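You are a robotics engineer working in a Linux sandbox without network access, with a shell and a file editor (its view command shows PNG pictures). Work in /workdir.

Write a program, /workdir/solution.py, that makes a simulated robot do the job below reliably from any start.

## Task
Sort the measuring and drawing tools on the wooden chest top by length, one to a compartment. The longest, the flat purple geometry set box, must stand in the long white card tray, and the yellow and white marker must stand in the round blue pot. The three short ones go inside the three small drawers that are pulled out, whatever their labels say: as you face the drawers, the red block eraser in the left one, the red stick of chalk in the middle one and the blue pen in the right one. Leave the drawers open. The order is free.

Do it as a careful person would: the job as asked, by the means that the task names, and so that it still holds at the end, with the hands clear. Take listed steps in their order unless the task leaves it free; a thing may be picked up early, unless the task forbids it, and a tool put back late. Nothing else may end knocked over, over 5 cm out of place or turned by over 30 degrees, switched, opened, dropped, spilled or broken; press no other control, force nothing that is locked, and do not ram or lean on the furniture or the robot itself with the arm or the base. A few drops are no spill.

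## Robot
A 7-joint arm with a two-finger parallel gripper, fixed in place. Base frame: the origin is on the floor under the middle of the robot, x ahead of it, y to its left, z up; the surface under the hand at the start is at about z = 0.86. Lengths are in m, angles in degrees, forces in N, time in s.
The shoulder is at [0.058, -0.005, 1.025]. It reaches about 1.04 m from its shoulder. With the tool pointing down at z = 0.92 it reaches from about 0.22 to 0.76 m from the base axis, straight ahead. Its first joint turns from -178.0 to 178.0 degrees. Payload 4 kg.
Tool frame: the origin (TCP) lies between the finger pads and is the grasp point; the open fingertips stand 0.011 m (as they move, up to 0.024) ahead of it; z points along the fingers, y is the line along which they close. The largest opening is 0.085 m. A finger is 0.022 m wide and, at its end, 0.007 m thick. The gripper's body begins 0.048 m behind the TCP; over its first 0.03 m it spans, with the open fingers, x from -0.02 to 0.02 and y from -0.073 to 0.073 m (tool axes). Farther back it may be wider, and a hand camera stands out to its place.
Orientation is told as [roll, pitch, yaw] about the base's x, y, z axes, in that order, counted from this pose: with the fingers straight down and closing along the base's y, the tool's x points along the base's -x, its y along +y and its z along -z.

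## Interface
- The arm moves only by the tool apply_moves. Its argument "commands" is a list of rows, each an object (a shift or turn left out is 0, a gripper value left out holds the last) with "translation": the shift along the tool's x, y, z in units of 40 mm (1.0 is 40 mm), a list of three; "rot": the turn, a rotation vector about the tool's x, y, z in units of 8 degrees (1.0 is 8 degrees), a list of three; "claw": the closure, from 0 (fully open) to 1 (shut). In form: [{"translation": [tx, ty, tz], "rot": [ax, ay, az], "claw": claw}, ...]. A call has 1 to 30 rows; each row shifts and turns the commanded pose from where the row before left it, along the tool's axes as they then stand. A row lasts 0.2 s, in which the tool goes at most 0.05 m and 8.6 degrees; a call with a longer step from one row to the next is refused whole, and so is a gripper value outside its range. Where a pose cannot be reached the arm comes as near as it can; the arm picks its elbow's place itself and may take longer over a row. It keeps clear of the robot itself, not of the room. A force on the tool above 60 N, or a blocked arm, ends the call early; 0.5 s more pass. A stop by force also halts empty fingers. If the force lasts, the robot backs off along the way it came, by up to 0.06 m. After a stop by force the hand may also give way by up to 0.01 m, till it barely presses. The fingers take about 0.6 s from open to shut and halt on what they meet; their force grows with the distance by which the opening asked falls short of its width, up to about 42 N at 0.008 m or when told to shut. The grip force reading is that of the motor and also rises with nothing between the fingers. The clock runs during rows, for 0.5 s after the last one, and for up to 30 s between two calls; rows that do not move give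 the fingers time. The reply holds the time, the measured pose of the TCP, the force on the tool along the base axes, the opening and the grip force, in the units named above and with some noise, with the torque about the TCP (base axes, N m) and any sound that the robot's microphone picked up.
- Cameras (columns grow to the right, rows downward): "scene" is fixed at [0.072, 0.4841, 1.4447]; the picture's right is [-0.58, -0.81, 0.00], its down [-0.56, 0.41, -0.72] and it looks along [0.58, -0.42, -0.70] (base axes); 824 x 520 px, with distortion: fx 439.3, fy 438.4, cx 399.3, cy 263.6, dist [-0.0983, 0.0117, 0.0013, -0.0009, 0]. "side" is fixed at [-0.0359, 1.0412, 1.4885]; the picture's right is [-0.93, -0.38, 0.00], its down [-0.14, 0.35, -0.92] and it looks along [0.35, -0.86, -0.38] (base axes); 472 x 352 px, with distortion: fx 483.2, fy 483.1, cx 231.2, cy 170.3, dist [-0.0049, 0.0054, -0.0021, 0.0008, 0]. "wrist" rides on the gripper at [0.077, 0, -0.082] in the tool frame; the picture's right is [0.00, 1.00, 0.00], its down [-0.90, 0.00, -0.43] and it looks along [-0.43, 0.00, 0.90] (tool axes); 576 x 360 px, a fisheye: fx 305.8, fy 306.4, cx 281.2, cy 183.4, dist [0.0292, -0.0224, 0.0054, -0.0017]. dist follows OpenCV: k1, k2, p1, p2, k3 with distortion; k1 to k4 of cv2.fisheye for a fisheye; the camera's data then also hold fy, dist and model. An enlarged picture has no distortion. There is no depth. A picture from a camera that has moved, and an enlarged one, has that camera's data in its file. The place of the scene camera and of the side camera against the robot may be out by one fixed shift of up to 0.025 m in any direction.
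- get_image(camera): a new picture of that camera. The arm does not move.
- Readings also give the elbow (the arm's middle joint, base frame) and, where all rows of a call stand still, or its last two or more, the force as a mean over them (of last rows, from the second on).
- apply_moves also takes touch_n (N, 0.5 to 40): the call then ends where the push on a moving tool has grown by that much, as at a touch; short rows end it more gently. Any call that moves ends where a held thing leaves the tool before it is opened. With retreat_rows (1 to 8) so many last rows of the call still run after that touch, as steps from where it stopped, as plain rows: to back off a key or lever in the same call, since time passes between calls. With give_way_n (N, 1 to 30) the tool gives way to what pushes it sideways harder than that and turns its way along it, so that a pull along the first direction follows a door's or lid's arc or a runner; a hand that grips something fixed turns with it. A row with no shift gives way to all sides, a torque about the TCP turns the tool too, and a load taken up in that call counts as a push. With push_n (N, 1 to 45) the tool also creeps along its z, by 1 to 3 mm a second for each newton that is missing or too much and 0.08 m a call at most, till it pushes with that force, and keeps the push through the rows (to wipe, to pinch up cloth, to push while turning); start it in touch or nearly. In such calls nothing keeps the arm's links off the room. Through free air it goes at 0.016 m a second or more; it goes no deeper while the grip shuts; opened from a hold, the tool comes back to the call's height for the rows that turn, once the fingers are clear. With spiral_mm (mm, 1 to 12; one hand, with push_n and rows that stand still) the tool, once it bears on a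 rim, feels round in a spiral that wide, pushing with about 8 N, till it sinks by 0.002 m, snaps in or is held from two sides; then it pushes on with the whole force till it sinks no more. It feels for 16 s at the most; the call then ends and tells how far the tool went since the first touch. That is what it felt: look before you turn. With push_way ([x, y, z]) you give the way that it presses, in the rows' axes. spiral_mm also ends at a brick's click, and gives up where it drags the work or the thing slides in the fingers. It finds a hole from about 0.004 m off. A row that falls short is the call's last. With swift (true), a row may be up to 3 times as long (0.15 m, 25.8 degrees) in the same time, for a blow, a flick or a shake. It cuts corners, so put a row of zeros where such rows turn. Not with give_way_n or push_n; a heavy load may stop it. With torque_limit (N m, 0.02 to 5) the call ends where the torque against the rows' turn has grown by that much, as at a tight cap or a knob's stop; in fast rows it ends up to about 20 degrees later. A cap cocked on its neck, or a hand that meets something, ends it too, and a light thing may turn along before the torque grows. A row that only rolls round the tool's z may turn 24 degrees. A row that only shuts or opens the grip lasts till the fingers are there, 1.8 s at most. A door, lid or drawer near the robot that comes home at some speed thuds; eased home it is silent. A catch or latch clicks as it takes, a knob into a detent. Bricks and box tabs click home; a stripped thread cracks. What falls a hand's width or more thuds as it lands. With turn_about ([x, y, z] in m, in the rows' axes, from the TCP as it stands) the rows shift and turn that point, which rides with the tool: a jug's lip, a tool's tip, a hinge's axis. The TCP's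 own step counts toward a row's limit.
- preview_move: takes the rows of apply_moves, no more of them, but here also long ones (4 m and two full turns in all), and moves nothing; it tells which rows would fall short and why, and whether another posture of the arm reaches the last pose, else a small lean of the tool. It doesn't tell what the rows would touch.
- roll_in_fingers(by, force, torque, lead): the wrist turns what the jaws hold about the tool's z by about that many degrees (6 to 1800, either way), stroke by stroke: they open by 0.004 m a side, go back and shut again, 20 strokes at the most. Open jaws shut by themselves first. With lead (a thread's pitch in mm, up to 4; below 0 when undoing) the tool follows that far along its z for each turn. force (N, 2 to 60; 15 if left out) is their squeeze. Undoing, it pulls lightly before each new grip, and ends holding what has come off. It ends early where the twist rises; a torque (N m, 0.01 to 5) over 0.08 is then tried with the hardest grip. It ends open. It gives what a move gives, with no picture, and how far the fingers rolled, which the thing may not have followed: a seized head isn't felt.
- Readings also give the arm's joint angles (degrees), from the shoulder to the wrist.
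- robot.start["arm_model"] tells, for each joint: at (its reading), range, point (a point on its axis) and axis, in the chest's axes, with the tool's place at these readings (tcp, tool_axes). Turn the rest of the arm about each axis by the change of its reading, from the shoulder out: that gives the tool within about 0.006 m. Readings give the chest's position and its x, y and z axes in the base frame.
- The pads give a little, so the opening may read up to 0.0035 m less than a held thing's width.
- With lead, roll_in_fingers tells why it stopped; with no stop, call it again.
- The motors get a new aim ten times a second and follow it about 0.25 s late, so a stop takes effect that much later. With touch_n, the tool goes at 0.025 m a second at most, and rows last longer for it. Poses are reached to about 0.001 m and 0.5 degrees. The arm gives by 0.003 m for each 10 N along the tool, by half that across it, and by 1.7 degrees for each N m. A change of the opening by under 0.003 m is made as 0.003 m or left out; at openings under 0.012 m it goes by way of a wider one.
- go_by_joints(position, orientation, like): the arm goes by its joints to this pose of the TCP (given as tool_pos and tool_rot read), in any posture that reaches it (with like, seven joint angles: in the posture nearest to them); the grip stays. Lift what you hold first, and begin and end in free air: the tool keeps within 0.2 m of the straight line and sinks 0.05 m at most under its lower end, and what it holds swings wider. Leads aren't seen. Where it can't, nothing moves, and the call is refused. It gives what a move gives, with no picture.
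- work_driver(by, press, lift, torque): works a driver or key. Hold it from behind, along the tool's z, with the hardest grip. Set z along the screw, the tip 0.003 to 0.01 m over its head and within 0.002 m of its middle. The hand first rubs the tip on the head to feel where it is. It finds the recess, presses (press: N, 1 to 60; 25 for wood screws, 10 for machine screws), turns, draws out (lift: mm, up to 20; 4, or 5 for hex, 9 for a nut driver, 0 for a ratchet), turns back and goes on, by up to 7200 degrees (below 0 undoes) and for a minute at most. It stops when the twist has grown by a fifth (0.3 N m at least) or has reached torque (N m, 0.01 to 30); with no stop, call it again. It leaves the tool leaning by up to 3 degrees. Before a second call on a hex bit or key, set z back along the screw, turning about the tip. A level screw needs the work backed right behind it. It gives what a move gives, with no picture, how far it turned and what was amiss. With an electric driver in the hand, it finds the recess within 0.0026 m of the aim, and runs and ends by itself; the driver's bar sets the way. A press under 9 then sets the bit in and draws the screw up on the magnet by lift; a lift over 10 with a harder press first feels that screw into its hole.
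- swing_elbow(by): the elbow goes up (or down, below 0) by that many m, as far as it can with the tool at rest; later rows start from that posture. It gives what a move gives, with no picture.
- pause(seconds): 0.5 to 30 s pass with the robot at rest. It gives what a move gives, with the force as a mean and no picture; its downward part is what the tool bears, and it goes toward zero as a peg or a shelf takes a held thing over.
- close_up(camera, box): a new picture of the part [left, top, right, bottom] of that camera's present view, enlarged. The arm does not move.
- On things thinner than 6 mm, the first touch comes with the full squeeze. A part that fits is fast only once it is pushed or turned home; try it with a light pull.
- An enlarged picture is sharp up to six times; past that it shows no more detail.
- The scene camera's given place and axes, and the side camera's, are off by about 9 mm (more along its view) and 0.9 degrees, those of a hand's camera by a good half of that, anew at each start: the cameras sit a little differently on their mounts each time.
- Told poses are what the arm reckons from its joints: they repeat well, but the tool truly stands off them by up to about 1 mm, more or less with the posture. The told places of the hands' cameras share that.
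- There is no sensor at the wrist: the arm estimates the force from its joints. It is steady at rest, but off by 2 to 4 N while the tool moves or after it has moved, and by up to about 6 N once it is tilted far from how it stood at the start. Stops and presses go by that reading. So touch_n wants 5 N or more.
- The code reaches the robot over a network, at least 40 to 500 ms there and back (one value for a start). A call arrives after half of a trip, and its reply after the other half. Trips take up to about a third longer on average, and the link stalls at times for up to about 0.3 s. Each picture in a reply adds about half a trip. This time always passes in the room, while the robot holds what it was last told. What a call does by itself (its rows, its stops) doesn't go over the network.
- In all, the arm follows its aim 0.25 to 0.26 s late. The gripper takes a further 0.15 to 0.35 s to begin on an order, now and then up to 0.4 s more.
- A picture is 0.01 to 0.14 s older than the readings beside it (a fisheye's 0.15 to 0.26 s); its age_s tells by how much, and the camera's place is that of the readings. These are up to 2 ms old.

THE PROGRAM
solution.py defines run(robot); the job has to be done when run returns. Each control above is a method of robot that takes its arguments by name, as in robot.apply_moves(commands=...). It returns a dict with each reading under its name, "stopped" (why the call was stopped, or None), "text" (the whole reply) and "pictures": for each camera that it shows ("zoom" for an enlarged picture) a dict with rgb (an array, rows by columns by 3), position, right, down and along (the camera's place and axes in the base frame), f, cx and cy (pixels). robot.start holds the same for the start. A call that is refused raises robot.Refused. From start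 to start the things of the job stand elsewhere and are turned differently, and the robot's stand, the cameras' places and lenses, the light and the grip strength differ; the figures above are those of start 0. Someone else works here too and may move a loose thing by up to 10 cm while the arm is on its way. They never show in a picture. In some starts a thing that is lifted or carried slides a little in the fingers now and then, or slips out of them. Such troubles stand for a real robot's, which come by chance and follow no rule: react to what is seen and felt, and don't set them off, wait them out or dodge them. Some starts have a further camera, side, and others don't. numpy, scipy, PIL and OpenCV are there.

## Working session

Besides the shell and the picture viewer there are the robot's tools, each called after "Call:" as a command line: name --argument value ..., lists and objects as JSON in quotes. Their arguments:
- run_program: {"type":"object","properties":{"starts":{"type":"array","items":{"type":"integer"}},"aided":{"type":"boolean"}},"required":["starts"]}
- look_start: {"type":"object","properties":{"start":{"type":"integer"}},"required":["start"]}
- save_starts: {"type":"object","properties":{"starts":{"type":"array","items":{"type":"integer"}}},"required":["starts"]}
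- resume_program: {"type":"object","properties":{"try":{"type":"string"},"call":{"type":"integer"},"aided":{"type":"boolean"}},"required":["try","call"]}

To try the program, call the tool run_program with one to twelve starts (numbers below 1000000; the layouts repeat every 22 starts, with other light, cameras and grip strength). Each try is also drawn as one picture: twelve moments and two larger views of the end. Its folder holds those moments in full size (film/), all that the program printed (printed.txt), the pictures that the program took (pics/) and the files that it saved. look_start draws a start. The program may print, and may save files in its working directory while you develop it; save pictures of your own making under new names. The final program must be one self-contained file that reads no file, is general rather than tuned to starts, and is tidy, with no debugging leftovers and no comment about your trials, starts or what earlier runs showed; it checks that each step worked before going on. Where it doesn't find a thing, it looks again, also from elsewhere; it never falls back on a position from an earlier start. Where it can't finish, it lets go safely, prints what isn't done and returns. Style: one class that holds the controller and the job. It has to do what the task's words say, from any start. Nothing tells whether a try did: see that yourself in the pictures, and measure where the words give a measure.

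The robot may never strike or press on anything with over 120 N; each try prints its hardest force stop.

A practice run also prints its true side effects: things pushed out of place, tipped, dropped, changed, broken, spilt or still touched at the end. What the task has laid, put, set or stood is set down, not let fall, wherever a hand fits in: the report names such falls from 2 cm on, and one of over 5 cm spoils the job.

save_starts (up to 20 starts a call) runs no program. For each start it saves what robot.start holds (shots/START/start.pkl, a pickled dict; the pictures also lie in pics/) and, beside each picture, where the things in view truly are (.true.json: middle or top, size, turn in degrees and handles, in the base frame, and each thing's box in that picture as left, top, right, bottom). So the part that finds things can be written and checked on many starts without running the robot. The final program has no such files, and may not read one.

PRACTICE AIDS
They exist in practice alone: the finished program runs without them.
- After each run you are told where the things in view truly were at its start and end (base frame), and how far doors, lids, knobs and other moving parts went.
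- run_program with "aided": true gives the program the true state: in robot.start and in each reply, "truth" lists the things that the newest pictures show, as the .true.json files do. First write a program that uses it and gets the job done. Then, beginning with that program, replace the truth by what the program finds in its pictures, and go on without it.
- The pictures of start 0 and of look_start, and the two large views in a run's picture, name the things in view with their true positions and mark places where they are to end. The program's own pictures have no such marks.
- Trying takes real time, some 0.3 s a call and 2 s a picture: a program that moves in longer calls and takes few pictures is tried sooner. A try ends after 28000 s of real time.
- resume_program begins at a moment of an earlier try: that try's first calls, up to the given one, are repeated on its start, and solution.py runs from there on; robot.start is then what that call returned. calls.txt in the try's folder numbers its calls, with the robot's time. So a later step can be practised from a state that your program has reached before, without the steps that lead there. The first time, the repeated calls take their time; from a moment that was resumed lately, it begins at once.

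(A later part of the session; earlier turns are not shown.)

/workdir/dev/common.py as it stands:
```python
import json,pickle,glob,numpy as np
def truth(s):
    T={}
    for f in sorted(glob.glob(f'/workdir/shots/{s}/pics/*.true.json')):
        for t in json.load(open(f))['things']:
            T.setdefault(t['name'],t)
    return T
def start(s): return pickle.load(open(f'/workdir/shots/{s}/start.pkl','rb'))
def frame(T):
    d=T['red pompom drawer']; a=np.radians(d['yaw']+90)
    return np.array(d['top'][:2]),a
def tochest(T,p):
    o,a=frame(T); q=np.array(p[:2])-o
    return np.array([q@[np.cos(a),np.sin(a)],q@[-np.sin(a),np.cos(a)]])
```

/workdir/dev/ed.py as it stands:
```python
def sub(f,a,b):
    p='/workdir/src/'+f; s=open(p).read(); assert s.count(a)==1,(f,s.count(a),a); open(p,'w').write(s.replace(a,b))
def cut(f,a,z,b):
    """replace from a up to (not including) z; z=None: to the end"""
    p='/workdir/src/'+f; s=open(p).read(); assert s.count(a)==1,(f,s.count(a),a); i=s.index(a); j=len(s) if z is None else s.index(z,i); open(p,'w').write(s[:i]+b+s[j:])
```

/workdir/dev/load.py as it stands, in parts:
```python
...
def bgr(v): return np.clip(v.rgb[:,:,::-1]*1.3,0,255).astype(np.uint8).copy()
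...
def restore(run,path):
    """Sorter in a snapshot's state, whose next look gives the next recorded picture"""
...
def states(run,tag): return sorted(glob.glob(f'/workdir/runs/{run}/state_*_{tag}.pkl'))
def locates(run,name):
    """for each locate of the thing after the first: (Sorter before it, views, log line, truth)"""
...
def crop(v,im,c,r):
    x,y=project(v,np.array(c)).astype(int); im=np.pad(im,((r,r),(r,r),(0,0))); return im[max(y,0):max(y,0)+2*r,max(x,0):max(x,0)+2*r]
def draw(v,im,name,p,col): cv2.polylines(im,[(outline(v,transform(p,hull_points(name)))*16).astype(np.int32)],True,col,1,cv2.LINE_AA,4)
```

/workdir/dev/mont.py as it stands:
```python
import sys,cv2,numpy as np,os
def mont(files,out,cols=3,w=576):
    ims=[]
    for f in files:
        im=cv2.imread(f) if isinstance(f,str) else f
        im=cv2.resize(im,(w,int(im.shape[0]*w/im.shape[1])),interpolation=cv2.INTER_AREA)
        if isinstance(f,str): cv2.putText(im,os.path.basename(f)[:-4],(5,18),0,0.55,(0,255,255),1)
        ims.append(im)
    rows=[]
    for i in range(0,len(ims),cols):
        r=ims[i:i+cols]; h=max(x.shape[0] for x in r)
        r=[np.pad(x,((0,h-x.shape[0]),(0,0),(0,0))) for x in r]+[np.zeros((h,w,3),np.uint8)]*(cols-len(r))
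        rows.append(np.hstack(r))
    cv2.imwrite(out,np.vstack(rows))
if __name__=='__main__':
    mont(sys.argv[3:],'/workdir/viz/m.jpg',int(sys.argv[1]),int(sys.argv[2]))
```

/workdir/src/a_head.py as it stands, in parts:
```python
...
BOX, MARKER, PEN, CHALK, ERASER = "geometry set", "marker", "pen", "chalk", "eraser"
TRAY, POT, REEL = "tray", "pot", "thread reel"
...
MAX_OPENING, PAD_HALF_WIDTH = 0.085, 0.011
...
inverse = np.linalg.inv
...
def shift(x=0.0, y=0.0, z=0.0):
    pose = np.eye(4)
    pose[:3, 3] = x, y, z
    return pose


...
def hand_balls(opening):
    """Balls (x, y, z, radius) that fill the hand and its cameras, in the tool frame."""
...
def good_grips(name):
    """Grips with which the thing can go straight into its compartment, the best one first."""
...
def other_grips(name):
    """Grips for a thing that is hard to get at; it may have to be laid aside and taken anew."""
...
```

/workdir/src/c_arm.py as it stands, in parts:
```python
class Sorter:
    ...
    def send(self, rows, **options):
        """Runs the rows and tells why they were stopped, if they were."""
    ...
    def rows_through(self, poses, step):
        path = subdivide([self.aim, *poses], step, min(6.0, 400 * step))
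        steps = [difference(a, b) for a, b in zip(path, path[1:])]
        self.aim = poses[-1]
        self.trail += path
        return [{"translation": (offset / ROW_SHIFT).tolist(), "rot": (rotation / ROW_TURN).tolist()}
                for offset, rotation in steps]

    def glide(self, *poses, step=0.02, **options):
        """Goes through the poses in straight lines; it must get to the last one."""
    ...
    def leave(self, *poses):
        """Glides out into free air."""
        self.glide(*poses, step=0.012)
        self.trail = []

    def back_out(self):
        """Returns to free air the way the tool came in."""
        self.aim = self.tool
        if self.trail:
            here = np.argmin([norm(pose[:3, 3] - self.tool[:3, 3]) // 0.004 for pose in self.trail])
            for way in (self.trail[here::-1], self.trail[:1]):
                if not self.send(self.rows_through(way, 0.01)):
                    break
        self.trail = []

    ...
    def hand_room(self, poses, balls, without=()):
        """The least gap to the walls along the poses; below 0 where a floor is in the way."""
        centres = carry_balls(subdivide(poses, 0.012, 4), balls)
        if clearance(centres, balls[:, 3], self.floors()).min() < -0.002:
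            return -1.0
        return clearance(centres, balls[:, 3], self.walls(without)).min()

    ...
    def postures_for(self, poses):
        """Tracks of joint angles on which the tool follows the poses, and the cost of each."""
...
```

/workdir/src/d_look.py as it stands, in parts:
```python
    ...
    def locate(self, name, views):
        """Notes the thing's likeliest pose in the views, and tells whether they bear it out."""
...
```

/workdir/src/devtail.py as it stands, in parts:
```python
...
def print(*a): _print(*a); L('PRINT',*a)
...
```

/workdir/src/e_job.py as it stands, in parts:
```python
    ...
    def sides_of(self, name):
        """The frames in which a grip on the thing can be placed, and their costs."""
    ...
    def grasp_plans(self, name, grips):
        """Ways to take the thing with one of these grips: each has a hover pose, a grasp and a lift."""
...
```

Call:
run_program --starts '[44,46,48,53,58,60]' --aided true

```text
start 44: the program ran to its end; ended at 1434 s after 488 calls; force stops 0; side effects: none; picture: runs/018_start44/film.png
truly, at the start (base frame, m): geometry set middle [0.33, -0.4, 0.872], turned 0.0 degrees; display tray middle [0.511, -0.355, 0.895], turned -134.0 degrees; red chalk middle [0.425, -0.152, 0.865], turned 63.0 degrees; red pompom drawer top [0.587, -0.033, 0.871], turned -90.0 degrees; red eraser middle [0.4, -0.011, 0.865], turned -18.0 degrees; red eraser drawer top [0.587, 0.092, 0.871], turned -90.0 degrees; marker middle [0.399, 0.205, 0.866], turned -80.0 degrees; blue pen pot middle [0.413, 0.315, 0.91], turned 44.0 degrees; blue pen middle [0.323, -0.061, 0.864], turned -98.0 degrees; red chalk drawer top [0.587, -0.158, 0.871], turned -90.0 degrees; pink chalk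 drawer middle [0.684, -0.158, 1.188], slid to 0.0 (shut 0.0, open 0.12); white chalk drawer middle [0.684, -0.158, 1.263], slid to 0.0 (shut 0.0, open 0.12); yellow chalk drawer middle [0.684, -0.158, 1.113], slid to 0.0 (shut 0.0, open 0.12); pink pompom drawer middle [0.684, -0.033, 1.188], slid to 0.0 (shut 0.0, open 0.12); white pompom drawer middle [0.684, -0.033, 1.263], slid to 0.0 (shut 0.0, open 0.12); yellow pompom drawer middle [0.684, -0.033, 1.113], slid to 0.0 (shut 0.0, open 0.12)
truly, at the end (base frame, m): geometry set middle [0.515, -0.355, 0.964], turned 22.0 degrees; display tray middle [0.512, -0.355, 0.895], turned -135.0 degrees; red chalk middle [0.563, -0.032, 0.876], turned -88.0 degrees; red pompom drawer top [0.587, -0.033, 0.871], turned -90.0 degrees; red eraser middle [0.555, 0.092, 0.877], turned 90.0 degrees; red eraser drawer top [0.587, 0.092, 0.871], turned -90.0 degrees; marker middle [0.435, 0.315, 0.938], turned -31.0 degrees; blue pen pot middle [0.413, 0.315, 0.91], turned 44.0 degrees; blue pen middle [0.592, -0.145, 0.876], turned 114.0 degrees; red chalk drawer top [0.587, -0.158, 0.871], turned -90.0 degrees; pink pompom drawer middle [0.684, -0.033, 1.188], slid to 0.0 (shut 0.0, open 0.12); white pompom drawer middle [0.684, -0.033, 1.263], slid to 0.0 (shut 0.0, open 0.12); pink eraser drawer middle [0.684, 0.092, 1.188], slid to 0.0 (shut 0.0, open 0.12); yellow pompom drawer middle [0.684, -0.033, 1.113], slid to 0.0 (shut 0.0, open 0.12); yellow pompom middle [0.686, -0.033, 1.108], turned -105.0 degrees; white eraser drawer middle [0.684, 0.092, 1.263], slid to 0.0 (shut 0.0, open 0.12)
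truly, parts that move: pink chalk drawer slides from 0 (shut) to 120 (open) mm: 0 at the start, 0 to 0 on the way, 0 at the end; white chalk drawer slides from 0 (shut) to 120 (open) mm: 0 at the start, 0 to 0 on the way, 0 at the end; yellow chalk drawer slides from 0 (shut) to 120 (open) mm: 0 at the start, 0 to 0 on the way, 0 at the end; pink pompom drawer slides from 0 (shut) to 120 (open) mm: 0 at the start, 0 to 0 on the way, 0 at the end; white pompom drawer slides from 0 (shut) to 120 (open) mm: 0 at the start, 0 to 0 on the way, 0 at the end; yellow pompom drawer slides from 0 (shut) to 120 (open) mm: 0 at the start, 0 to 0 on the way, 0 at the end; yellow magnet drawer slides from 0 (shut) to 120 (open) mm: 0 at the start, 0 to 0 on the way, 0 at the end; pink magnet drawer slides from 0 (shut) to 120 (open) mm: 0 at the start, 0 to 0 on the way, 0 at the end
Trying again: the chalk slipped out of the fingers.
Trying again: the chalk slipped out of the fingers.
Trying again: the chalk slipped out of the fingers.
Trying again: the chalk slipped out of the fingers.
Trying again: the pen slipped out of the fingers.
Trying again: the marker slipped out of the fingers.
Trying again: the geometry set slipped out of the fingers.
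Trying again: the geometry set slipped out of the fingers.

start 46: the program ran to its end; ended at 1162 s after 430 calls; force stops 0; side effects: geometry set broken; picture: runs/018_start46/film.png
truly, at the start (base frame, m): geometry set middle [0.622, -0.014, 0.872], turned 45.0 degrees; display tray middle [0.804, 0.056, 0.895], turned -123.0 degrees; red chalk middle [0.493, 0.22, 0.865], turned -129.0 degrees; red pompom drawer top [0.544, 0.427, 0.871], turned -45.0 degrees; red eraser middle [0.443, 0.337, 0.865], turned -163.0 degrees; red eraser drawer top [0.455, 0.516, 0.871], turned -45.0 degrees; marker middle [0.335, 0.361, 0.866], turned -23.0 degrees; blue pen pot middle [0.206, 0.459, 0.91], turned 134.0 degrees; blue pen middle [0.369, 0.214, 0.864], turned -134.0 degrees; red chalk drawer middle [0.616, 0.323, 0.888], slid to 0.12 (shut 0.0, open 0.12); red pompom drawer middle [0.528, 0.412, 0.888], slid to 0.12 (shut 0.0, open 0.12); pink chalk drawer middle [0.701, 0.408, 1.188], slid to 0.0 (shut 0.0, open 0.12); yellow chalk drawer middle [0.701, 0.408, 1.113], slid to 0.0 (shut 0.0, open 0.12)
truly, at the end (base frame, m): geometry set middle [0.806, 0.057, 0.964], turned 57.0 degrees; display tray middle [0.804, 0.056, 0.895], turned -123.0 degrees; red chalk middle [0.525, 0.408, 0.876], turned -44.0 degrees; red pompom drawer top [0.544, 0.428, 0.871], turned -45.0 degrees; red eraser middle [0.431, 0.49, 0.877], turned -45.0 degrees; red eraser drawer top [0.455, 0.516, 0.871], turned -45.0 degrees; marker middle [0.195, 0.476, 0.937], turned 22.0 degrees; blue pen pot middle [0.206, 0.459, 0.91], turned 134.0 degrees; blue pen middle [0.625, 0.35, 0.876], turned 159.0 degrees; red chalk drawer top [0.632, 0.339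, 0.871], turned -45.0 degrees; pink eraser drawer middle [0.524, 0.585, 1.188], slid to 0.0 (shut 0.0, open 0.12); white eraser drawer middle [0.524, 0.585, 1.263], slid to 0.0 (shut 0.0, open 0.12); pink pompom drawer middle [0.613, 0.496, 1.188], slid to 0.0 (shut 0.0, open 0.12); yellow eraser drawer middle [0.524, 0.585, 1.113], slid to 0.0 (shut 0.0, open 0.12); white pompom drawer middle [0.613, 0.496, 1.263], slid to 0.0 (shut 0.0, open 0.12); yellow pompom drawer middle [0.613, 0.496, 1.113], slid to 0.0 (shut 0.0, open 0.12)
truly, parts that move: red chalk drawer slides from 0 (shut) to 120 (open) mm: 120 at the start, 119.8 to 120 on the way, 119.8 at the end; red pompom drawer slides from 0 (shut) to 120 (open) mm: 120 at the start, 119.9 to 120 on the way, 119.9 at the end; pink chalk drawer slides from 0 (shut) to 120 (open) mm: 0 at the start, 0 to 0 on the way, 0 at the end; yellow chalk drawer slides from 0 (shut) to 120 (open) mm: 0 at the start, 0 to 0 on the way, 0 at the end; yellow pompom drawer slides from 0 (shut) to 120 (open) mm: 0 at the start, 0 to 0 on the way, 0 at the end; pink pompom drawer slides from 0 (shut) to 120 (open) mm: 0 at the start, 0 to 0 on the way, 0 at the end; green chalk drawer slides from 0 (shut) to 120 (open) mm: 0 at the start, 0 to 0 on the way, 0 at the end; yellow magnet drawer slides from 0 (shut) to 120 (open) mm: 0 at the start, 0 to 0 on the way, 0 at the end
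Trying again: the eraser is not where it was.
Trying again: the chalk slipped out of the fingers.
Trying again: the pen slipped out of the fingers.
Trying again: the marker slipped out of the fingers.
Trying again: the geometry set slipped out of the fingers.
Trying again: the geometry set slipped out of the fingers.
Trying again: the geometry set slipped out of the fingers.
Skipping a look: there is no clear way to look there.

start 48: the program ran to its end; ended at 1175 s after 479 calls; force stops 0; side effects: none; picture: runs/018_start48/film.png
truly, at the start (base frame, m): geometry set middle [0.622, -0.014, 0.872], turned 45.0 degrees; display tray middle [0.82, 0.027, 0.895], turned 119.0 degrees; red chalk middle [0.464, 0.241, 0.865], turned -152.0 degrees; red pompom drawer top [0.544, 0.427, 0.871], turned -45.0 degrees; red eraser middle [0.416, 0.369, 0.865], turned 78.0 degrees; red eraser drawer top [0.455, 0.516, 0.871], turned -45.0 degrees; marker middle [0.171, 0.498, 0.866], turned 47.0 degrees; blue pen pot middle [0.259, 0.374, 0.91], turned -179.0 degrees; blue pen middle [0.358, 0.21, 0.864], turned 48.0 degrees; red chalk drawer top [0.632, 0.339, 0.871], turned -45.0 degrees; pink pompom drawer middle [0.613, 0.496, 1.188], slid to 0.0 (shut 0.0, open 0.12); yellow pompom drawer middle [0.613, 0.496, 1.113], slid to 0.0 (shut 0.0, open 0.12); red pompom drawer middle [0.528, 0.412, 0.888], slid to 0.12 (shut 0.0, open 0.12); pink eraser drawer middle [0.524, 0.585, 1.188], slid to 0.0 (shut 0.0, open 0.12); yellow eraser drawer middle [0.524, 0.585, 1.113], slid to 0.0 (shut 0.0, open 0.12); white pompom drawer middle [0.613, 0.496, 1.263], slid to 0.0 (shut 0.0, open 0.12)
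truly, at the end (base frame, m): geometry set middle [0.826, 0.016, 0.964], turned -42.0 degrees; display tray middle [0.821, 0.027, 0.895], turned 119.0 degrees; red chalk middle [0.525, 0.408, 0.876], turned 135.0 degrees; red pompom drawer top [0.544, 0.427, 0.871], turned -45.0 degrees; red eraser middle [0.429, 0.49, 0.877], turned 135.0 degrees; red eraser drawer top [0.455, 0.516, 0.871], turned -45.0 degrees; marker middle [0.242, 0.385, 0.937], turned 178.0 degrees; blue pen pot middle [0.259, 0.374, 0.91], turned -179.0 degrees; blue pen middle [0.654, 0.316, 0.876], turned 146.0 degrees; red chalk drawer top [0.632, 0.339, 0.871], turned -45.0 degrees; pink eraser drawer middle [0.524, 0.585, 1.188], slid to 0.0 (shut 0.0, open 0.12); white eraser drawer middle [0.524, 0.585, 1.263], slid to 0.0 (shut 0.0, open 0.12); pink pompom drawer middle [0.613, 0.496, 1.188], slid to 0.0 (shut 0.0, open 0.12); yellow eraser drawer middle [0.524, 0.585, 1.113], slid to 0.0 (shut 0.0, open 0.12); white pompom drawer middle [0.613, 0.496, 1.263], slid to 0.0 (shut 0.0, open 0.12); yellow pompom drawer middle [0.613, 0.496, 1.113], slid to 0.0 (shut 0.0, open 0.12)
truly, parts that move: pink pompom drawer slides from 0 (shut) to 120 (open) mm: 0 at the start, 0 to 0 on the way, 0 at the end; yellow pompom drawer slides from 0 (shut) to 120 (open) mm: 0 at the start, 0 to 0 on the way, 0 at the end; red pompom drawer slides from 0 (shut) to 120 (open) mm: 120 at the start, 120 to 120 on the way, 120 at the end; pink eraser drawer slides from 0 (shut) to 120 (open) mm: 0 at the start, 0 to 0 on the way, 0 at the end; yellow eraser drawer slides from 0 (shut) to 120 (open) mm: 0 at the start, 0 to 0 on the way, 0 at the end; white pompom drawer slides from 0 (shut) to 120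 (open) mm: 0 at the start, 0 to 0 on the way, 0 at the end; green pompom drawer slides from 0 (shut) to 120 (open) mm: 0 at the start, 0 to 0 on the way, 0 at the end; yellow chalk drawer slides from 0 (shut) to 120 (open) mm: 0 at the start, 0 to 0 on the way, 0 at the end
Trying again: the eraser slipped out of the fingers.
Trying again: the eraser slipped out of the fingers.
Trying again: the chalk slipped out of the fingers.
Trying again: the pen slipped out of the fingers.
Trying again: the pen slipped out of the fingers.
Trying again: the pen slipped out of the fingers.
Trying again: the marker slipped out of the fingers.
Skipping a look: there is no clear way to look there.
Skipping a look: there is no clear way to look there.
Trying again: the marker slipped out of the fingers.
Skipping a look: there is no clear way to look there.
Trying again: the marker slipped out of the fingers.
Skipping a look: there is no clear way to look there.
Trying again: the marker slipped out of the fingers.
Skipping a look: there is no clear way to look there.
Skipping a look: there is no clear way to look there.

start 53: the program ran to its end; ended at 1438 s after 510 calls; force stops 0; side effects: none; picture: runs/018_start53/film.png
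truly, at the start (base frame, m): geometry set middle [0.587, -0.049, 0.872], turned 45.0 degrees; display tray middle [0.747, 0.054, 0.895], turned -30.0 degrees; red chalk middle [0.448, 0.162, 0.865], turned 140.0 degrees; red pompom drawer top [0.508, 0.392, 0.871], turned -45.0 degrees; red eraser middle [0.345, 0.337, 0.865], turned -139.0 degrees; red eraser drawer top [0.42, 0.48, 0.871], turned -45.0 degrees; marker middle [0.269, 0.308, 0.866], turned -165.0 degrees; blue pen pot middle [0.186, 0.563, 0.91], turned 34.0 degrees; blue pen middle [0.357, 0.226, 0.864], turned 132.0 degrees; red chalk drawer top [0.597, 0.304, 0.871], turned -45.0 degrees; red chalk drawer middle [0.581, 0.288, 0.888], slid to 0.12 (shut 0.0, open 0.12); pink chalk drawer middle [0.666, 0.373, 1.188], slid to 0.0 (shut 0.0, open 0.12); yellow chalk drawer middle [0.666, 0.373, 1.113], slid to 0.0 (shut 0.0, open 0.12); white chalk drawer middle [0.666, 0.373, 1.263], slid to 0.0 (shut 0.0, open 0.12)
truly, at the end (base frame, m): geometry set middle [0.741, 0.058, 0.964], turned -30.0 degrees; display tray middle [0.75, 0.053, 0.895], turned -30.0 degrees; red chalk middle [0.488, 0.403, 0.876], turned 141.0 degrees; red pompom drawer top [0.508, 0.392, 0.871], turned -45.0 degrees; red eraser middle [0.335, 0.396, 0.88], turned -47.0 degrees; red eraser drawer top [0.42, 0.48, 0.871], turned -45.0 degrees; marker middle [0.177, 0.573, 0.932], turned 14.0 degrees; blue pen pot middle [0.186, 0.563, 0.91], turned 34.0 degrees; blue pen middle [0.586, 0.307, 0.876], turned -21.0 degrees; red chalk drawer top [0.597, 0.304, 0.871], turned -45.0 degrees; pink eraser drawer middle [0.489, 0.549, 1.188], slid to 0.0 (shut 0.0, open 0.12); white eraser drawer middle [0.489, 0.549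, 1.263], slid to 0.0 (shut 0.0, open 0.12); pink pompom drawer middle [0.577, 0.461, 1.188], slid to 0.0 (shut 0.0, open 0.12); yellow eraser drawer middle [0.489, 0.549, 1.113], slid to 0.0 (shut 0.0, open 0.12); white pompom drawer middle [0.577, 0.461, 1.263], slid to 0.0 (shut 0.0, open 0.12); yellow pompom drawer middle [0.577, 0.461, 1.113], slid to 0.0 (shut 0.0, open 0.12)
truly, parts that move: red chalk drawer slides from 0 (shut) to 120 (open) mm: 120 at the start, 119.6 to 120 on the way, 119.6 at the end; pink chalk drawer slides from 0 (shut) to 120 (open) mm: 0 at the start, 0 to 0 on the way, 0 at the end; yellow chalk drawer slides from 0 (shut) to 120 (open) mm: 0 at the start, 0 to 0 on the way, 0 at the end; white chalk drawer slides from 0 (shut) to 120 (open) mm: 0 at the start, 0 to 0 on the way, 0 at the end; yellow magnet drawer slides from 0 (shut) to 120 (open) mm: 0 at the start, 0 to 0 on the way, 0 at the end; green chalk drawer slides from 0 (shut) to 120 (open) mm: 0 at the start, 0 to 0 on the way, 0 at the end; pink magnet drawer slides from 0 (shut) to 120 (open) mm: 0 at the start, 0 to 0 on the way, 0 at the end; green magnet drawer slides from 0 (shut) to 120 (open) mm: 0 at the start, 0 to 3.3 on the way, 3.3 at the end
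Trying again: there is no clear way to take the eraser.
Trying again: there is no clear way to take the eraser.
Trying again: there is no clear way to take the eraser.
Trying again: there is no clear way to take the eraser.
Trying again: there is no clear way to take the eraser.
Trying again: there is no clear way to take the eraser.
Trying again: the chalk slipped out of the fingers.
Trying again: the pen slipped out of the fingers.
Trying again: the marker slipped out of the fingers.
Skipping a look: there is no clear way to look there.
Trying again: the geometry set slipped out of the fingers.
Trying again: the geometry set slipped out of the fingers.
Skipping a look: there is no clear way to look there.
Skipping a look: there is no clear way to look there.
Trying again: there is no clear way to take the eraser.
Trying again: there is no clear way to take the eraser.
Trying again: there is no clear way to take the eraser.
Trying again: there is no clear way to take the eraser.
Trying again: there is no clear way to take the eraser.
Trying again: there is no clear way to take the eraser.
Trying again: there is no clear way to take the eraser.
Trying again: there is no clear way to take the eraser.
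Trying again: there is no clear way to take the eraser.
Trying again: there is no clear way to take the eraser.
Trying again: there is no clear way to take the eraser.
Trying again: there is no clear way to take the eraser.
Trying again: there is no clear way to take the eraser.
Trying again: there is no clear way to take the eraser.
Not done: the eraser was not seen in its compartment.

start 58: the program ran to its end; ended at 738 s after 325 calls; force stops 0; side effects: none; picture: runs/018_start58/film.png
truly, at the start (base frame, m): geometry set middle [0.38, -0.45, 0.872], turned 0.0 degrees; display tray middle [0.54, -0.445, 0.895], turned 95.0 degrees; red chalk middle [0.51, -0.206, 0.865], turned -173.0 degrees; red pompom drawer top [0.637, -0.083, 0.871], turned -90.0 degrees; red eraser middle [0.48, -0.099, 0.865], turned 70.0 degrees; red eraser drawer top [0.637, 0.042, 0.871], turned -90.0 degrees; marker middle [0.377, 0.104, 0.866], turned 92.0 degrees; blue pen pot middle [0.424, 0.319, 0.91], turned -97.0 degrees; blue pen middle [0.43, -0.146, 0.864], turned -171.0 degrees; red chalk drawer top [0.637, -0.208, 0.871], turned -90.0 degrees; red pompom drawer middle [0.614, -0.083, 0.888], slid to 0.12 (shut 0.0, open 0.12); pink pompom drawer middle [0.734, -0.083, 1.188], slid to 0.0 (shut 0.0, open 0.12); yellow pompom drawer middle [0.734, -0.083, 1.113], slid to 0.0 (shut 0.0, open 0.12); red eraser drawer middle [0.614, 0.042, 0.888], slid to 0.12 (shut 0.0, open 0.12); pink eraser drawer middle [0.734, 0.042, 1.188], slid to 0.0 (shut 0.0, open 0.12); yellow eraser drawer middle [0.734, 0.042, 1.113], slid to 0.0 (shut 0.0, open 0.12)
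truly, at the end (base frame, m): geometry set middle [0.539, -0.437, 0.964], turned -73.0 degrees; display tray middle [0.54, -0.445, 0.895], turned 95.0 degrees; red chalk middle [0.609, -0.083, 0.876], turned -89.0 degrees; red pompom drawer top [0.637, -0.083, 0.871], turned -90.0 degrees; red eraser middle [0.6, 0.042, 0.877], turned -90.0 degrees; red eraser drawer top [0.637, 0.042, 0.871], turned -90.0 degrees; marker middle [0.422, 0.339, 0.937], turned -103.0 degrees; blue pen pot middle [0.424, 0.319, 0.91], turned -97.0 degrees; blue pen middle [0.627, -0.222, 0.876], turned -64.0 degrees; red chalk drawer top [0.637, -0.208, 0.871], turned -90.0 degrees; pink eraser drawer middle [0.734, 0.042, 1.188], slid to 0.0 (shut 0.0, open 0.12); white eraser drawer middle [0.734, 0.042, 1.263], slid to 0.0 (shut 0.0, open 0.12); pink pompom drawer middle [0.734, -0.083, 1.188], slid to 0.0 (shut 0.0, open 0.12); yellow eraser drawer middle [0.734, 0.042, 1.113], slid to 0.0 (shut 0.0, open 0.12); white pompom drawer middle [0.734, -0.083, 1.263], slid to 0.0 (shut 0.0, open 0.12); yellow pompom drawer middle [0.734, -0.083, 1.113], slid to 0.0 (shut 0.0, open 0.12)
truly, parts that move: red pompom drawer slides from 0 (shut) to 120 (open) mm: 120 at the start, 119.9 to 120 on the way, 119.9 at the end; pink pompom drawer slides from 0 (shut) to 120 (open) mm: 0 at the start, 0 to 0 on the way, 0 at the end; yellow pompom drawer slides from 0 (shut) to 120 (open) mm: 0 at the start, 0 to 0 on the way, 0 at the end; red eraser drawer slides from 0 (shut) to 120 (open) mm: 120 at the start, 119.9 to 120 on the way, 119.9 at the end; pink eraser drawer slides from 0 (shut) to 120 (open) mm: 0 at the start, 0 to 0 on the way, 0 at the end; yellow eraser drawer slides from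 0 (shut) to 120 (open) mm: 0 at the start, 0 to 0 on the way, 0 at the end; yellow chalk drawer slides from 0 (shut) to 120 (open) mm: 0 at the start, 0 to 0 on the way, 0 at the end; pink chalk drawer slides from 0 (shut) to 120 (open) mm: 0 at the start, 0 to 0 on the way, 0 at the end
Skipping a look: there is no clear way to look there.
Trying again: the chalk slipped out of the fingers.
Trying again: the pen slipped out of the fingers.
Trying again: the marker slipped out of the fingers.
Trying again: the geometry set slipped out of the fingers.
Skipping a look: there is no clear way to look there.

start 60: the program ran to its end; ended at 1176 s after 513 calls; force stops 0; side effects: none; picture: runs/018_start60/film.png
truly, at the start (base frame, m): geometry set middle [0.587, -0.12, 0.872], turned 45.0 degrees; display tray middle [0.725, 0.019, 0.895], turned 139.0 degrees; red chalk middle [0.477, 0.137, 0.865], turned 36.0 degrees; red pompom drawer top [0.508, 0.321, 0.871], turned -45.0 degrees; red eraser middle [0.368, 0.278, 0.865], turned -142.0 degrees; red eraser drawer top [0.42, 0.41, 0.871], turned -45.0 degrees; marker middle [0.24, 0.492, 0.866], turned 57.0 degrees; blue pen pot middle [0.105, 0.368, 0.91], turned 58.0 degrees; blue pen middle [0.317, 0.178, 0.864], turned -7.0 degrees; red chalk drawer top [0.597, 0.233, 0.871], turned -45.0 degrees; pink pompom drawer middle [0.577, 0.39, 1.188], slid to 0.0 (shut 0.0, open 0.12); yellow pompom drawer middle [0.577, 0.39, 1.113], slid to 0.0 (shut 0.0, open 0.12); white pompom drawer middle [0.577, 0.39, 1.263], slid to 0.0 (shut 0.0, open 0.12); pink eraser drawer middle [0.489, 0.479, 1.188], slid to 0.0 (shut 0.0, open 0.12); pink chalk drawer middle [0.666, 0.302, 1.188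], slid to 0.0 (shut 0.0, open 0.12); yellow eraser drawer middle [0.489, 0.479, 1.113], slid to 0.0 (shut 0.0, open 0.12)
truly, at the end (base frame, m): geometry set middle [0.678, -0.048, 0.911], turned -133.0 degrees; display tray middle [0.727, 0.022, 0.895], turned 137.0 degrees; red chalk middle [0.488, 0.306, 0.876], turned 135.0 degrees; red pompom drawer top [0.508, 0.321, 0.871], turned -45.0 degrees; red eraser middle [0.4, 0.391, 0.877], turned -45.0 degrees; red eraser drawer top [0.42, 0.41, 0.871], turned -45.0 degrees; marker middle [0.086, 0.379, 0.938], turned 132.0 degrees; blue pen pot middle [0.105, 0.368, 0.91], turned 58.0 degrees; blue pen middle [0.588, 0.245, 0.876], turned 159.0 degrees; red chalk drawer top [0.597, 0.233, 0.871], turned -45.0 degrees; pink eraser drawer middle [0.489, 0.479, 1.188], slid to 0.0 (shut 0.0, open 0.12); white eraser drawer middle [0.489, 0.479, 1.263], slid to 0.0 (shut 0.0, open 0.12); yellow eraser drawer middle [0.489, 0.479, 1.113], slid to 0.0 (shut 0.0, open 0.12); pink peg drawer middle [0.401, 0.567, 1.188], slid to 0.0 (shut 0.0, open 0.12); white peg drawer middle [0.401, 0.567, 1.263], slid to 0.0 (shut 0.0, open 0.12); pink pompom drawer middle [0.577, 0.39, 1.188], slid to 0.0 (shut 0.0, open 0.12)
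truly, parts that move: pink pompom drawer slides from 0 (shut) to 120 (open) mm: 0 at the start, 0 to 0 on the way, 0 at the end; yellow pompom drawer slides from 0 (shut) to 120 (open) mm: 0 at the start, 0 to 0 on the way, 0 at the end; white pompom drawer slides from 0 (shut) to 120 (open) mm: 0 at the start, 0 to 0 on the way, 0 at the end; pink eraser drawer slides from 0 (shut) to 120 (open) mm: 0 at the start, 0 to 0 on the way, 0 at the end; pink chalk drawer slides from 0 (shut) to 120 (open) mm: 0 at the start, 0 to 0 on the way, 0 at the end; yellow eraser drawer slides from 0 (shut) to 120 (open) mm: 0 at the start, 0 to 0 on the way, 0 at the end; white chalk drawer slides from 0 (shut) to 120 (open) mm: 0 at the start, 0 to 0 on the way, 0 at the end; yellow chalk drawer slides from 0 (shut) to 120 (open) mm: 0 at the start, 0 to 0 on the way, 0 at the end
there.
Skipping a look: there is no clear route for the arm.
Trying again: the geometry set slipped out of the fingers.
Skipping a look: there is no clear way to look there.
Trying again: there is no clear way to take the geometry set.
Skipping a look: there is no clear way to look there.
Trying again: there is no clear way to take the geometry set.
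Skipping a look: there is no clear way to look there.
Trying again: there is no clear way to take the geometry set.
Skipping a look: there is no clear way to look there.
Trying again: there is no clear way to take the geometry set.
Skipping a look: there is no clear way to look there.
Trying again: there is no clear way to take the geometry set.
Skipping a look: there is no clear way to look there.
Trying again: there is no clear way to take the geometry set.
Skipping a look: there is no clear way to look there.
Trying again: there is no clear way to take the geometry set.
Skipping a look: there is no clear way to look there.
Trying again: there is no clear way to take the geometry set.
Skipping a look: there is no clear way to look there.
Trying again: there is no clear way to take the geometry set.
Skipping a look: there is no clear way to look there.
Trying again: there is no clear way to take the geometry set.
Skipping a look: there is no clear way to look there.
Trying again: there is no clear way to take the geometry set.
Skipping a look: there is no clear way to look there.
Trying again: there is no clear way to take the geometry set.
Skipping a look: there is no clear way to look there.
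Trying again: there is no clear way to take the geometry set.
Skipping a look: there is no clear way to look there.
Trying again: there is no clear way to take the geometry set.
Skipping a look: there is no clear way to look there.
Trying again: there is no clear way to take the geometry set.
Skipping a look: there is no clear way to look there.
Trying again: there is no clear way to take the geometry set.
Skipping a look: there is no clear way to look there.
Trying again: there is no clear way to take the geometry set.
Skipping a look: there is no clear way to look there.
Trying again: there is no clear way to take the geometry set.
Skipping a look: there is no clear way to look there.
Trying again: there is no clear way to take the geometry set.
Skipping a look: there is no clear way to look there.
Trying again: there is no clear way to take the geometry set.
Not done: the geometry set was not seen in its compartment.
```

```bash
cd /workdir; for r in 018_start46 018_start44 018_start53 018_start58 018_start60 016_start11 016_start3 016_start6 016_start8; do echo == $r; grep -B4 -A4 "FORCED DROP geo" runs/$r/log.txt | grep "T geometry\|heard\|FORCED" | sed 's/inhand.*//; s/ *T geometry set//; s/F \[.*\] *{/{/' | cut -c1-100 | tr '\n' '|' | cut -c1-900; echo; done; grep -n "crack\|snap\|heard" runs/018_start46/log.txt | cut -c1-200
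```

```text
== 018_start46
 [0.624, 0.126, 0.985] 62.0 55 z [0.905, 1.064] | [0.626, 0.126, 0.988] 62.0 54 z [0.908, 1.068] |@ FORCED DROP geometry set| [0.655, 0.127, 0.915] -135.0 90 z [0.86, 0.97] | [0.627, 0.098, 1.005] -127.0 90 z [0.95, 1.06] | [0.615, 0.163, 0.989] 58.0 84 z [0.921, 1.056] |@ FORCED DROP geometry set| [0.628, 0.169, 0.915] 85.0 90 z [0.86, 0.97] | [0.628, 0.17, 0.915] -95.0 90 z [0.86, 0.97] |

== 018_start44
 [0.419, -0.33, 1.001] 14.0 74 z [0.961, 1.041] |@ FORCED DROP geometry set| [0.401, -0.327, 0.972] 36.0 53 z [0.887, 1.057] | [0.394, -0.315, 0.994] 45.0 75 z [0.949, 1.039] | [0.419, -0.294, 1.013] 45.0 67 z [0.923, 1.103] |@ FORCED DROP geometry set| [0.435, -0.272, 0.916] 111.0 90 z [0.86, 0.971] | [0.434, -0.269, 0.915] 111.0 90 z [0.86, 0.97] |

== 018_start53
 [0.571, 0.125, 1.03] 24.0 43 z [0.919, 1.14] | [0.584, 0.124, 1.033] 22.0 42 z [0.922, 1.144] |@ FORCED DROP geometry set| [0.625, 0.183, 0.94] -59.0 68 z [0.86, 1.019] | [0.718, 0.035, 1.055] -55.0 146 z [0.96, 1.149] | [0.732, 0.032, 1.057] -50.0 153 z [0.954, 1.159] |@ FORCED DROP geometry set| [0.722, 0.031, 0.961] -51.0 157 z [0.864, 1.058] | [0.72, 0.029, 0.934] -31.0 127 z [0.864, 1.003] |

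== 018_start58
 [0.541, -0.446, 1.038] -73.0 0 z [0.938, 1.138] |@ FORCED DROP geometry set| [0.539, -0.437, 0.964] -73.0 0 z [0.864, 1.064] |

== 018_start60
 [0.6, -0.108, 0.963] 45.0 90 z [0.95, 0.976] | [0.633, -0.048, 1.0] 46.0 80 z [0.956, 1.045] |@ FORCED DROP geometry set| [0.678, -0.048, 0.911] -133.0 90 z [0.86, 0.963] |

== 016_start11
 [0.54, 0.023, 1.026] -8.0 33 z [0.911, 1.14] | [0.539, 0.031, 1.027] -10.0 30 z [0.912, 1.142] |@ FORCED DROP geometry set| [0.621, 0.021, 0.936] -15.0 77 z [0.86, 1.012] | [0.619, -0.052, 0.872] 75.0 90 z [0.86, 0.885] | [0.685, -0.124, 0.992] -10.0 84 z [0.934, 1.049] | [0.722, -0.116, 1.046] -22.0 111 z [0.974, 1.119] |@ FORCED DROP geometry set|# 376 ap t937  [-289.5 -492.8  225. ] w36.7 0.1 {'heard': 'thud'}| [0.784, -0.196, 0.872] 179.0 90 z [0.86, 0.885] |

== 016_start3
 [0.588, -0.041, 0.993] 21.0 139 z [0.9, 1.085] | [0.633, -0.009, 1.007] 17.0 127 z [0.931, 1.082] |@ FORCED DROP geometry set| [0.638, -0.011, 0.96] 45.0 124 z [0.86, 1.061] | [0.643, -0.013, 0.96] 49.0 123 z [0.86, 1.059] | [0.682, -0.093, 0.979] 10.0 120 z [0.917, 1.041] | [0.692, -0.101, 0.98] 6.0 124 z [0.913, 1.047] |@ FORCED DROP geometry set| [0.684, -0.103, 0.953] 2.0 143 z [0.86, 1.045] | [0.684, -0.121, 0.967] 2.0 123 z [0.899, 1.034] |

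== 016_start6
 [0.608, 0.014, 1.044] -10.0 85 z [0.99, 1.097] | [0.609, 0.026, 1.033] -14.0 80 z [0.97, 1.095] |@ FORCED DROP geometry set| [0.638, -0.025, 0.872] -169.0 90 z [0.86, 0.885] | [0.747, 0.094, 1.05] 144.0 1 z [0.95, 1.151] |@ FORCED DROP geometry set| [0.738, 0.1, 0.964] 144.0 0 z [0.864, 1.064] |

== 016_start8
 [0.641, 0.043, 0.995] 12.0 50 z [0.891, 1.099] | [0.617, 0.022, 1.004] -9.0 47 z [0.896, 1.112] |@ FORCED DROP geometry set| [0.618, -0.063, 0.875] 40.0 90 z [0.86, 0.891] | [0.618, -0.063, 0.872] 40.0 90 z [0.86, 0.885] | [0.587, 0.093, 1.036] 6.0 39 z [0.928, 1.144] | [0.78, 0.082, 1.065] -26.0 6 z [0.961, 1.17] |@ FORCED DROP geometry set| [0.797, 0.013, 0.942] 39.0 90 z [0.93, 0.955] |

456:# 367 ap t996  [-131.  -272.1  176.7] w21.2 0.0 F [0 3 1]   {'heard': 'crack'}
```

```bash
cd /workdir; sed -n 425,475p runs/018_start46/log.txt | grep -v get_image | cut -c1-190 | sed 's/  */ /g'
```

```text
# 342 ap t928 [-156.1 -270.6 178.9] w36.7 0.0 F [-1 0 3] 
 T geometry set [0.628, 0.169, 0.915] 85.0 90 z [0.86, 0.97] inhand [-37.3 10.5 121.3]
 T geometry set [0.628, 0.17, 0.915] -95.0 90 z [0.86, 0.97] inhand [-37.1 9.5 121.4]
# 344 ap t931 [-156.1 -270.5 178.8] w16.7 0.0 F [-1 0 3] 
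PRINT Trying again: the geometry set slipped out of the fingers.
# 345 ap t933 [-156.1 -270.5 178.7] w85.1 0.1 F [-1 0 3] 
# 346 go t939 cpu3 [-214.8 -240.5 276.5] w85.1 0.0 F [-2 0 2] [ -7 25 -14 64 -17 82 24] dl2 
# 347 go t941 [-210.1 -277.6 248.5] w85.1 0.1 F [-3 1 2] [-11 34 -9 58 -28 88 47] dl1 
# 348 go t943 [-250.2 -306.4 240.9] w85.1 0.1 F [-4 0 2] [-19 30 -9 67 -32 82 65] dl2 
# 349 go t946 [-269.6 -320.9 231.5] w85.1 0.0 F [-4 -1 2] [-32 40 -18 66 -41 89 107] dl0 
# 352 go t955 cpu3 [-272.3 -263.3 251. ] w85.1 0.1 F [-2 1 2] [ -6 27 -10 61 -10 92 50] dl0 
# 353 go t959 [-253.3 -223.7 249.2] w85.1 0.0 F [0 0 3] [ 8 13 -22 86 27 66 -2] dl1 
# 354 go t963 [-246.2 -143.5 244.2] w85.1 0.1 F [ 0 -2 4] [ -2 8 -51 106 53 58 -62] dl1 
# 355 go t967 [-235.5 -125. 232.2] w85.1 0.0 F [-1 -1 3] [ 17 11 -42 113 70 63 -110] dl1 
@ locate geometry set 2 True [-156. -242. 55.] rise 0 err [ 1.4 -0.6 -0. ] 
@ ===== pick geometry set
@ travel take the geometry set cost 0.0
# 358 go t976 [-130.4 -272.9 182. ] w85.1 0.0 F [0 1 2] [ 16 50 3 30 -2 100 -19] dl0 
# 359 ap t977 [-130.2 -272.5 181.9] w59.2 0.1 F [0 1 2] 
@ confirm [-0.7 0. -0.8] 0.1 err [ 0.6 -1.3 -0. ]
# 362 ap t983 [-130.7 -272.7 101.8] w59.2 0.1 F [0 0 1] 
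@ confirm [-1.8 0. -1. ] 0.2 err [-0.4 -1.4 -0. ]
# 365 ap t988 [-130.3 -272.7 102.3] w24.5 16.8 F [1 0 1] 
 T geometry set [0.628, 0.17, 0.915] 85.0 90 z [0.86, 0.97] inhand [-41.6 -0.4 47.3]
# 366 ap t990 [-153.2 -272.2 162.4] w21.2 0.1 F [-1 1 1] stopped in row 7: the held thing left the too 
 T geometry set [0.631, 0.16, 0.915] 84.0 90 z [0.86, 0.97] inhand [-22.9 -7.6 107.4]
PRINT Trying again: the geometry set slipped out of the fingers.
# 367 ap t996 [-131. -272.1 176.7] w21.2 0.0 F [0 3 1] {'heard': 'crack'}
 T geometry set [0.633, 0.162, 0.911] -93.0 90 z [0.856, 0.966] inhand [-35.3 7.1 125.6]
# 368 ap t998 [-130.9 -272.1 181.3] w21.2 0.0 F [0 2 1] 
# 369 ap t999 [-130.9 -272.1 181.6] w84.8 0.0 F [0 2 0] 
# 370 go t1006 cpu3 [-263.3 -284.5 275. ] w84.8 0.1 F [-1 0 2] [-5 21 -7 66 -9 81 21] dl2 
# 371 go t1008 [-277.6 -304.9 222.7] w84.8 0.1 F [-3 0 2] [-18 26 0 79 -42 79 54] dl1 
# 372 go t1011 [-273.7 -318.4 232.2] w84.8 0.0 F [-5 0 1] [-30 31 -7 85 -57 79 81] dl1 
# 373 go t1013 [-278.6 -325.1 232. ] w84.8 0.1 F [-5 0 0] [-28 39 -8 66 -46 93 110] dl2 
# 376 go t1022 cpu3 [-287.3 -294.3 243.2] w84.8 0.1 F [-2 0 1] [-26 30 -13 70 -33 87 52] dl0 
# 377 go t1026 [-265.5 -243.8 245.9] w84.8 0.1 F [-2 1 2] [ 0 14 -12 82 2 67 -3] dl2 
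# 378 go t1030 [-248.4 -185.1 235.9] w84.8 0.0 F [ 2 -3 3] [ 21 9 -14 97 33 58 -60] dl3 
# 379 go t1034 [-243.7 -128.4 232.5] w84.8 0.0 F [-1 -4 3] [ 30 8 -26 115 68 59 -109] dl3 
@ locate geometry set 2 True [-159. -251. 55.] rise 0 err [ 1. -1.3 4. ] 
@ ===== pick geometry set
@ travel take the geometry set cost 0.0
# 382 go t1042 [-133.1 -282.1 181.6] w84.8 0.1 F [ 0 -1 2] [ 13 51 -3 28 2 101 -20] dl2 
# 383 ap t1044 [-133.2 -282. 181.9] w58.9 0.0 F [ 0 -1 2] 
```

```bash
cd /workdir/dev; python3 - <<'EOF'
from ed import *
sub('c_arm.py','''        """Glides out into free air."""
        self.glide(*poses, step=0.012)
        self.trail = []
''','''        """Glides out into free air; after a mishap, the way out is onward and not back."""
        try:
            self.glide(*poses, step=0.012)
        finally:
            self.trail = [poses[-1]]
''')
sub('c_arm.py','''if not self.send(self.rows_through(way, 0.01)):''','''if not self.send(self.rows_through(way, 0.005), touch_n=15):''')
EOF
cat > /tmp/v.py <<'EOF'
import sys; sys.path.insert(0,'/workdir/dev')
from load import *
from mont import mont
ims=[]
for run,name,k in eval(sys.argv[1]):
    L=[x for x in itertools.islice(locates(run,name),k+1)]
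    S,V,l,T=L[-1]; print(l); S.locate(name,V); p=S.things[name]; print((inverse(S.chest)@p)[:3].round(3))
    for v in V[:2]:
        im=bgr(v); draw(v,im,name,p,(0,255,0)); ims.append(crop(v,im,p[:3,3],200 if name==BOX else 100))
mont(ims,'/workdir/viz/m.jpg',min(4,len(ims)),330)
EOF
grep -n "locate eraser\|take the eraser" ../runs/018_start53/log.txt | head -8 | cut -c1-110; grep  "locate geo\|take the geo" ../runs/018_start60/log.txt | head -8 | cut -c1-110
```

```text
30:@ locate eraser 5 True [-189.   76.    5.] rise 0 err [ 0.4 -0.7  0.5] 
32:@ travel take the eraser cost 0.7
70:@ locate eraser 2 True [-151.  124.   20.] rise 90 err [ 3.1  0.9 -0. ] 
72:PRINT Trying again: there is no clear way to take the eraser.
78:@ locate eraser 2 True [-154.  125.   20.] rise 90 err [ 0.6 -1.3 -0. ] 
80:PRINT Trying again: there is no clear way to take the eraser.
86:@ locate eraser 2 True [-154.  125.   20.] rise 90 err [ 0.3 -1.  -0. ] 
88:PRINT Trying again: there is no clear way to take the eraser.
@ locate geometry set 5 True [-291. -368.   12.] rise 0 err [-0.3  0.4  0.5] 
@ locate geometry set 2 True [-335. -368.   12.] rise 0 err [-1.5  0.2  0.5] 
@ travel take the geometry set cost 0.0
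@ locate geometry set 1 False [-210. -348.  140.] rise 11 err [-47.2  -0.1  89. ] 
@ locate geometry set 2 True [-176. -380.   51.] rise -0 err [-1.1  1.6  0.5] 
PRINT Trying again: there is no clear way to take the geometry set.
@ locate geometry set 1 False [-176. -380.   51.] rise -0 err [-1.1  1.6  0.5] 
@ locate geometry set 2 True [-176. -380.   51.] rise -0 err [-1.1  1.5  0.4] 
```

```bash
cd /workdir/dev; sed -n 44,62p ../runs/018_start53/log.txt | grep -v get_image | sed 's/  */ /g' | cut -c1-140; python3 /tmp/v.py "[('018_start53',ERASER,2),('018_start60',BOX,3)]"
```

```text
 T red eraser [0.316, 0.309, 0.956] -140.0 0 z [0.95, 0.961] inhand [ 2.1 0.2 21.3]
@ travel put the eraser down cost 2.4
# 42 go t92 [-194.3 125. 116.4] w21.9 32.2 F [-1 -1 -1] [ 16 25 -58 103 31 56 139] dl1 
 T red eraser [0.309, 0.369, 0.952] -45.0 1 z [0.946, 0.958] inhand [ 2.2 0.3 24.5]
# 45 ap t95 [-123. 124.9 116.6] w21.9 31.7 F [-2 -2 -2] 
 T red eraser [0.359, 0.42, 0.952] -45.0 1 z [0.947, 0.958] inhand [ 2.2 1. 24.7]
@ FORCED DROP eraser
# 46 ap t96 [-123.3 124.8 116.4] w33.9 0.0 F [-2 -2 -2] 
 T red eraser [0.335, 0.396, 0.88] -47.0 59 z [0.86, 0.9] inhand [50. 1.2 87.9]
# 48 ap t99 [-123.3 124.8 116.4] w14.1 0.0 F [-2 -2 -2] 
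# 49 ap t100 [-78.1 124.9 116.7] w14.1 0.1 F [ 0 -2 -1] 
# 50 ap t103 [-65.8 125.1 76.5] w14.1 0.1 F [ 0 -2 -1] 
# 51 ap t104 [-66.1 125.3 52.9] w14.1 0.0 F [0 0 0] 
# 52 ap t108 [-65.9 124.8 37.7] w14.1 0.0 F [ 0 -2 -1] stopped in row 15: the force on the tool chan 
# 53 ap t109 [-65.9 124.7 37.7] w32.7 0.1 F [ 0 -3 -2] 
# 54 ap t112 [-73.4 124.9 155.7] w32.7 0.0 F [-1 -2 -2] 
# 55 ap t114 [-73.4 125.1 156.1] w85.2 0.0 F [ 0 -1 0] 
@ put True
@ locate eraser 2 True [-154.  125.   20.] rise 90 err [ 0.6 -1.3 -0. ] 
[[ 0.     0.996 -0.089 -0.154]
 [-0.     0.089  0.996  0.125]
 [ 1.     0.     0.     0.02 ]]
@ locate geometry set 2 True [-176. -380.   51.] rise -0 err [-1.1  1.6  0.5] 
[[ 0.04   0.616 -0.787 -0.176]
 [-0.999  0.02  -0.036 -0.38 ]
 [-0.007  0.787  0.616  0.051]]
```

View /workdir/viz/m.jpg

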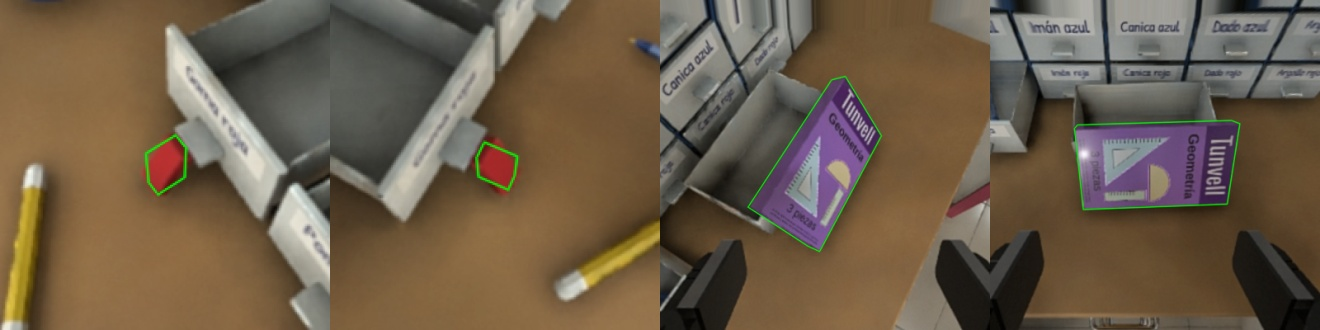

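```bash
cd /workdir/dev; cat > /tmp/g.py <<'EOF'
import sys; sys.path.insert(0,'/workdir/dev')
from load import *
S=restore('018_start53',states('018_start53','pick')[2]); name=ERASER
print((inverse(S.chest)@S.things[name])[:3].round(3))
P=list(S.grasp_plans(name,good_grips(name)+other_grips(name))); print(len(P))
side=S.sides_of(name)[0][0]
for g in other_grips(name)[-21:-14]:
    grasp=side@g.pose; print([round(1000*S.hand_room([grasp],hand_balls(w),(name,))) for w in (0.04,0.052)],round(1000*S.hand_room([grasp@shift(z=-0.08)],hand_balls(MAX_OPENING))),round(1000*S.hand_room([grasp],hand_balls(0.022),(name,))))
S=restore('018_start60',[f for f in states('018_start60','pick')][-1]); name=BOX
P=list(S.grasp_plans(name,good_grips(name)+other_grips(name))); print(len(P))
for p in P[:10]: print((inverse(S.chest)@p.poses[1])[:3,2:].T.round(2).ravel(),p.cost,S.postures_for(p.poses)[1].min())
print((inverse(S.chest)@S.things[TRAY])[:3].round(3),inverse(S.chest)[:3,3])
EOF
python3 /tmp/g.py
```

```text
[[ 0.     0.996 -0.089 -0.154]
 [-0.     0.089  0.996  0.125]
 [ 1.     0.     0.     0.02 ]]
0
[-12, -12] 6 -12
[-13, -11] 7 -12
[-13, -10] 16 -11
[-13, -9] 19 -9
[-13, -9] 17 -10
[-13, -10] 11 -11
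[-17, -17] -2 -17
0
[[-0.066 -0.998  0.    -0.095]
 [ 0.998 -0.066  0.    -0.367]
 [ 0.     0.     1.     0.035]] [-0.6207  0.1326 -0.86  ]
```

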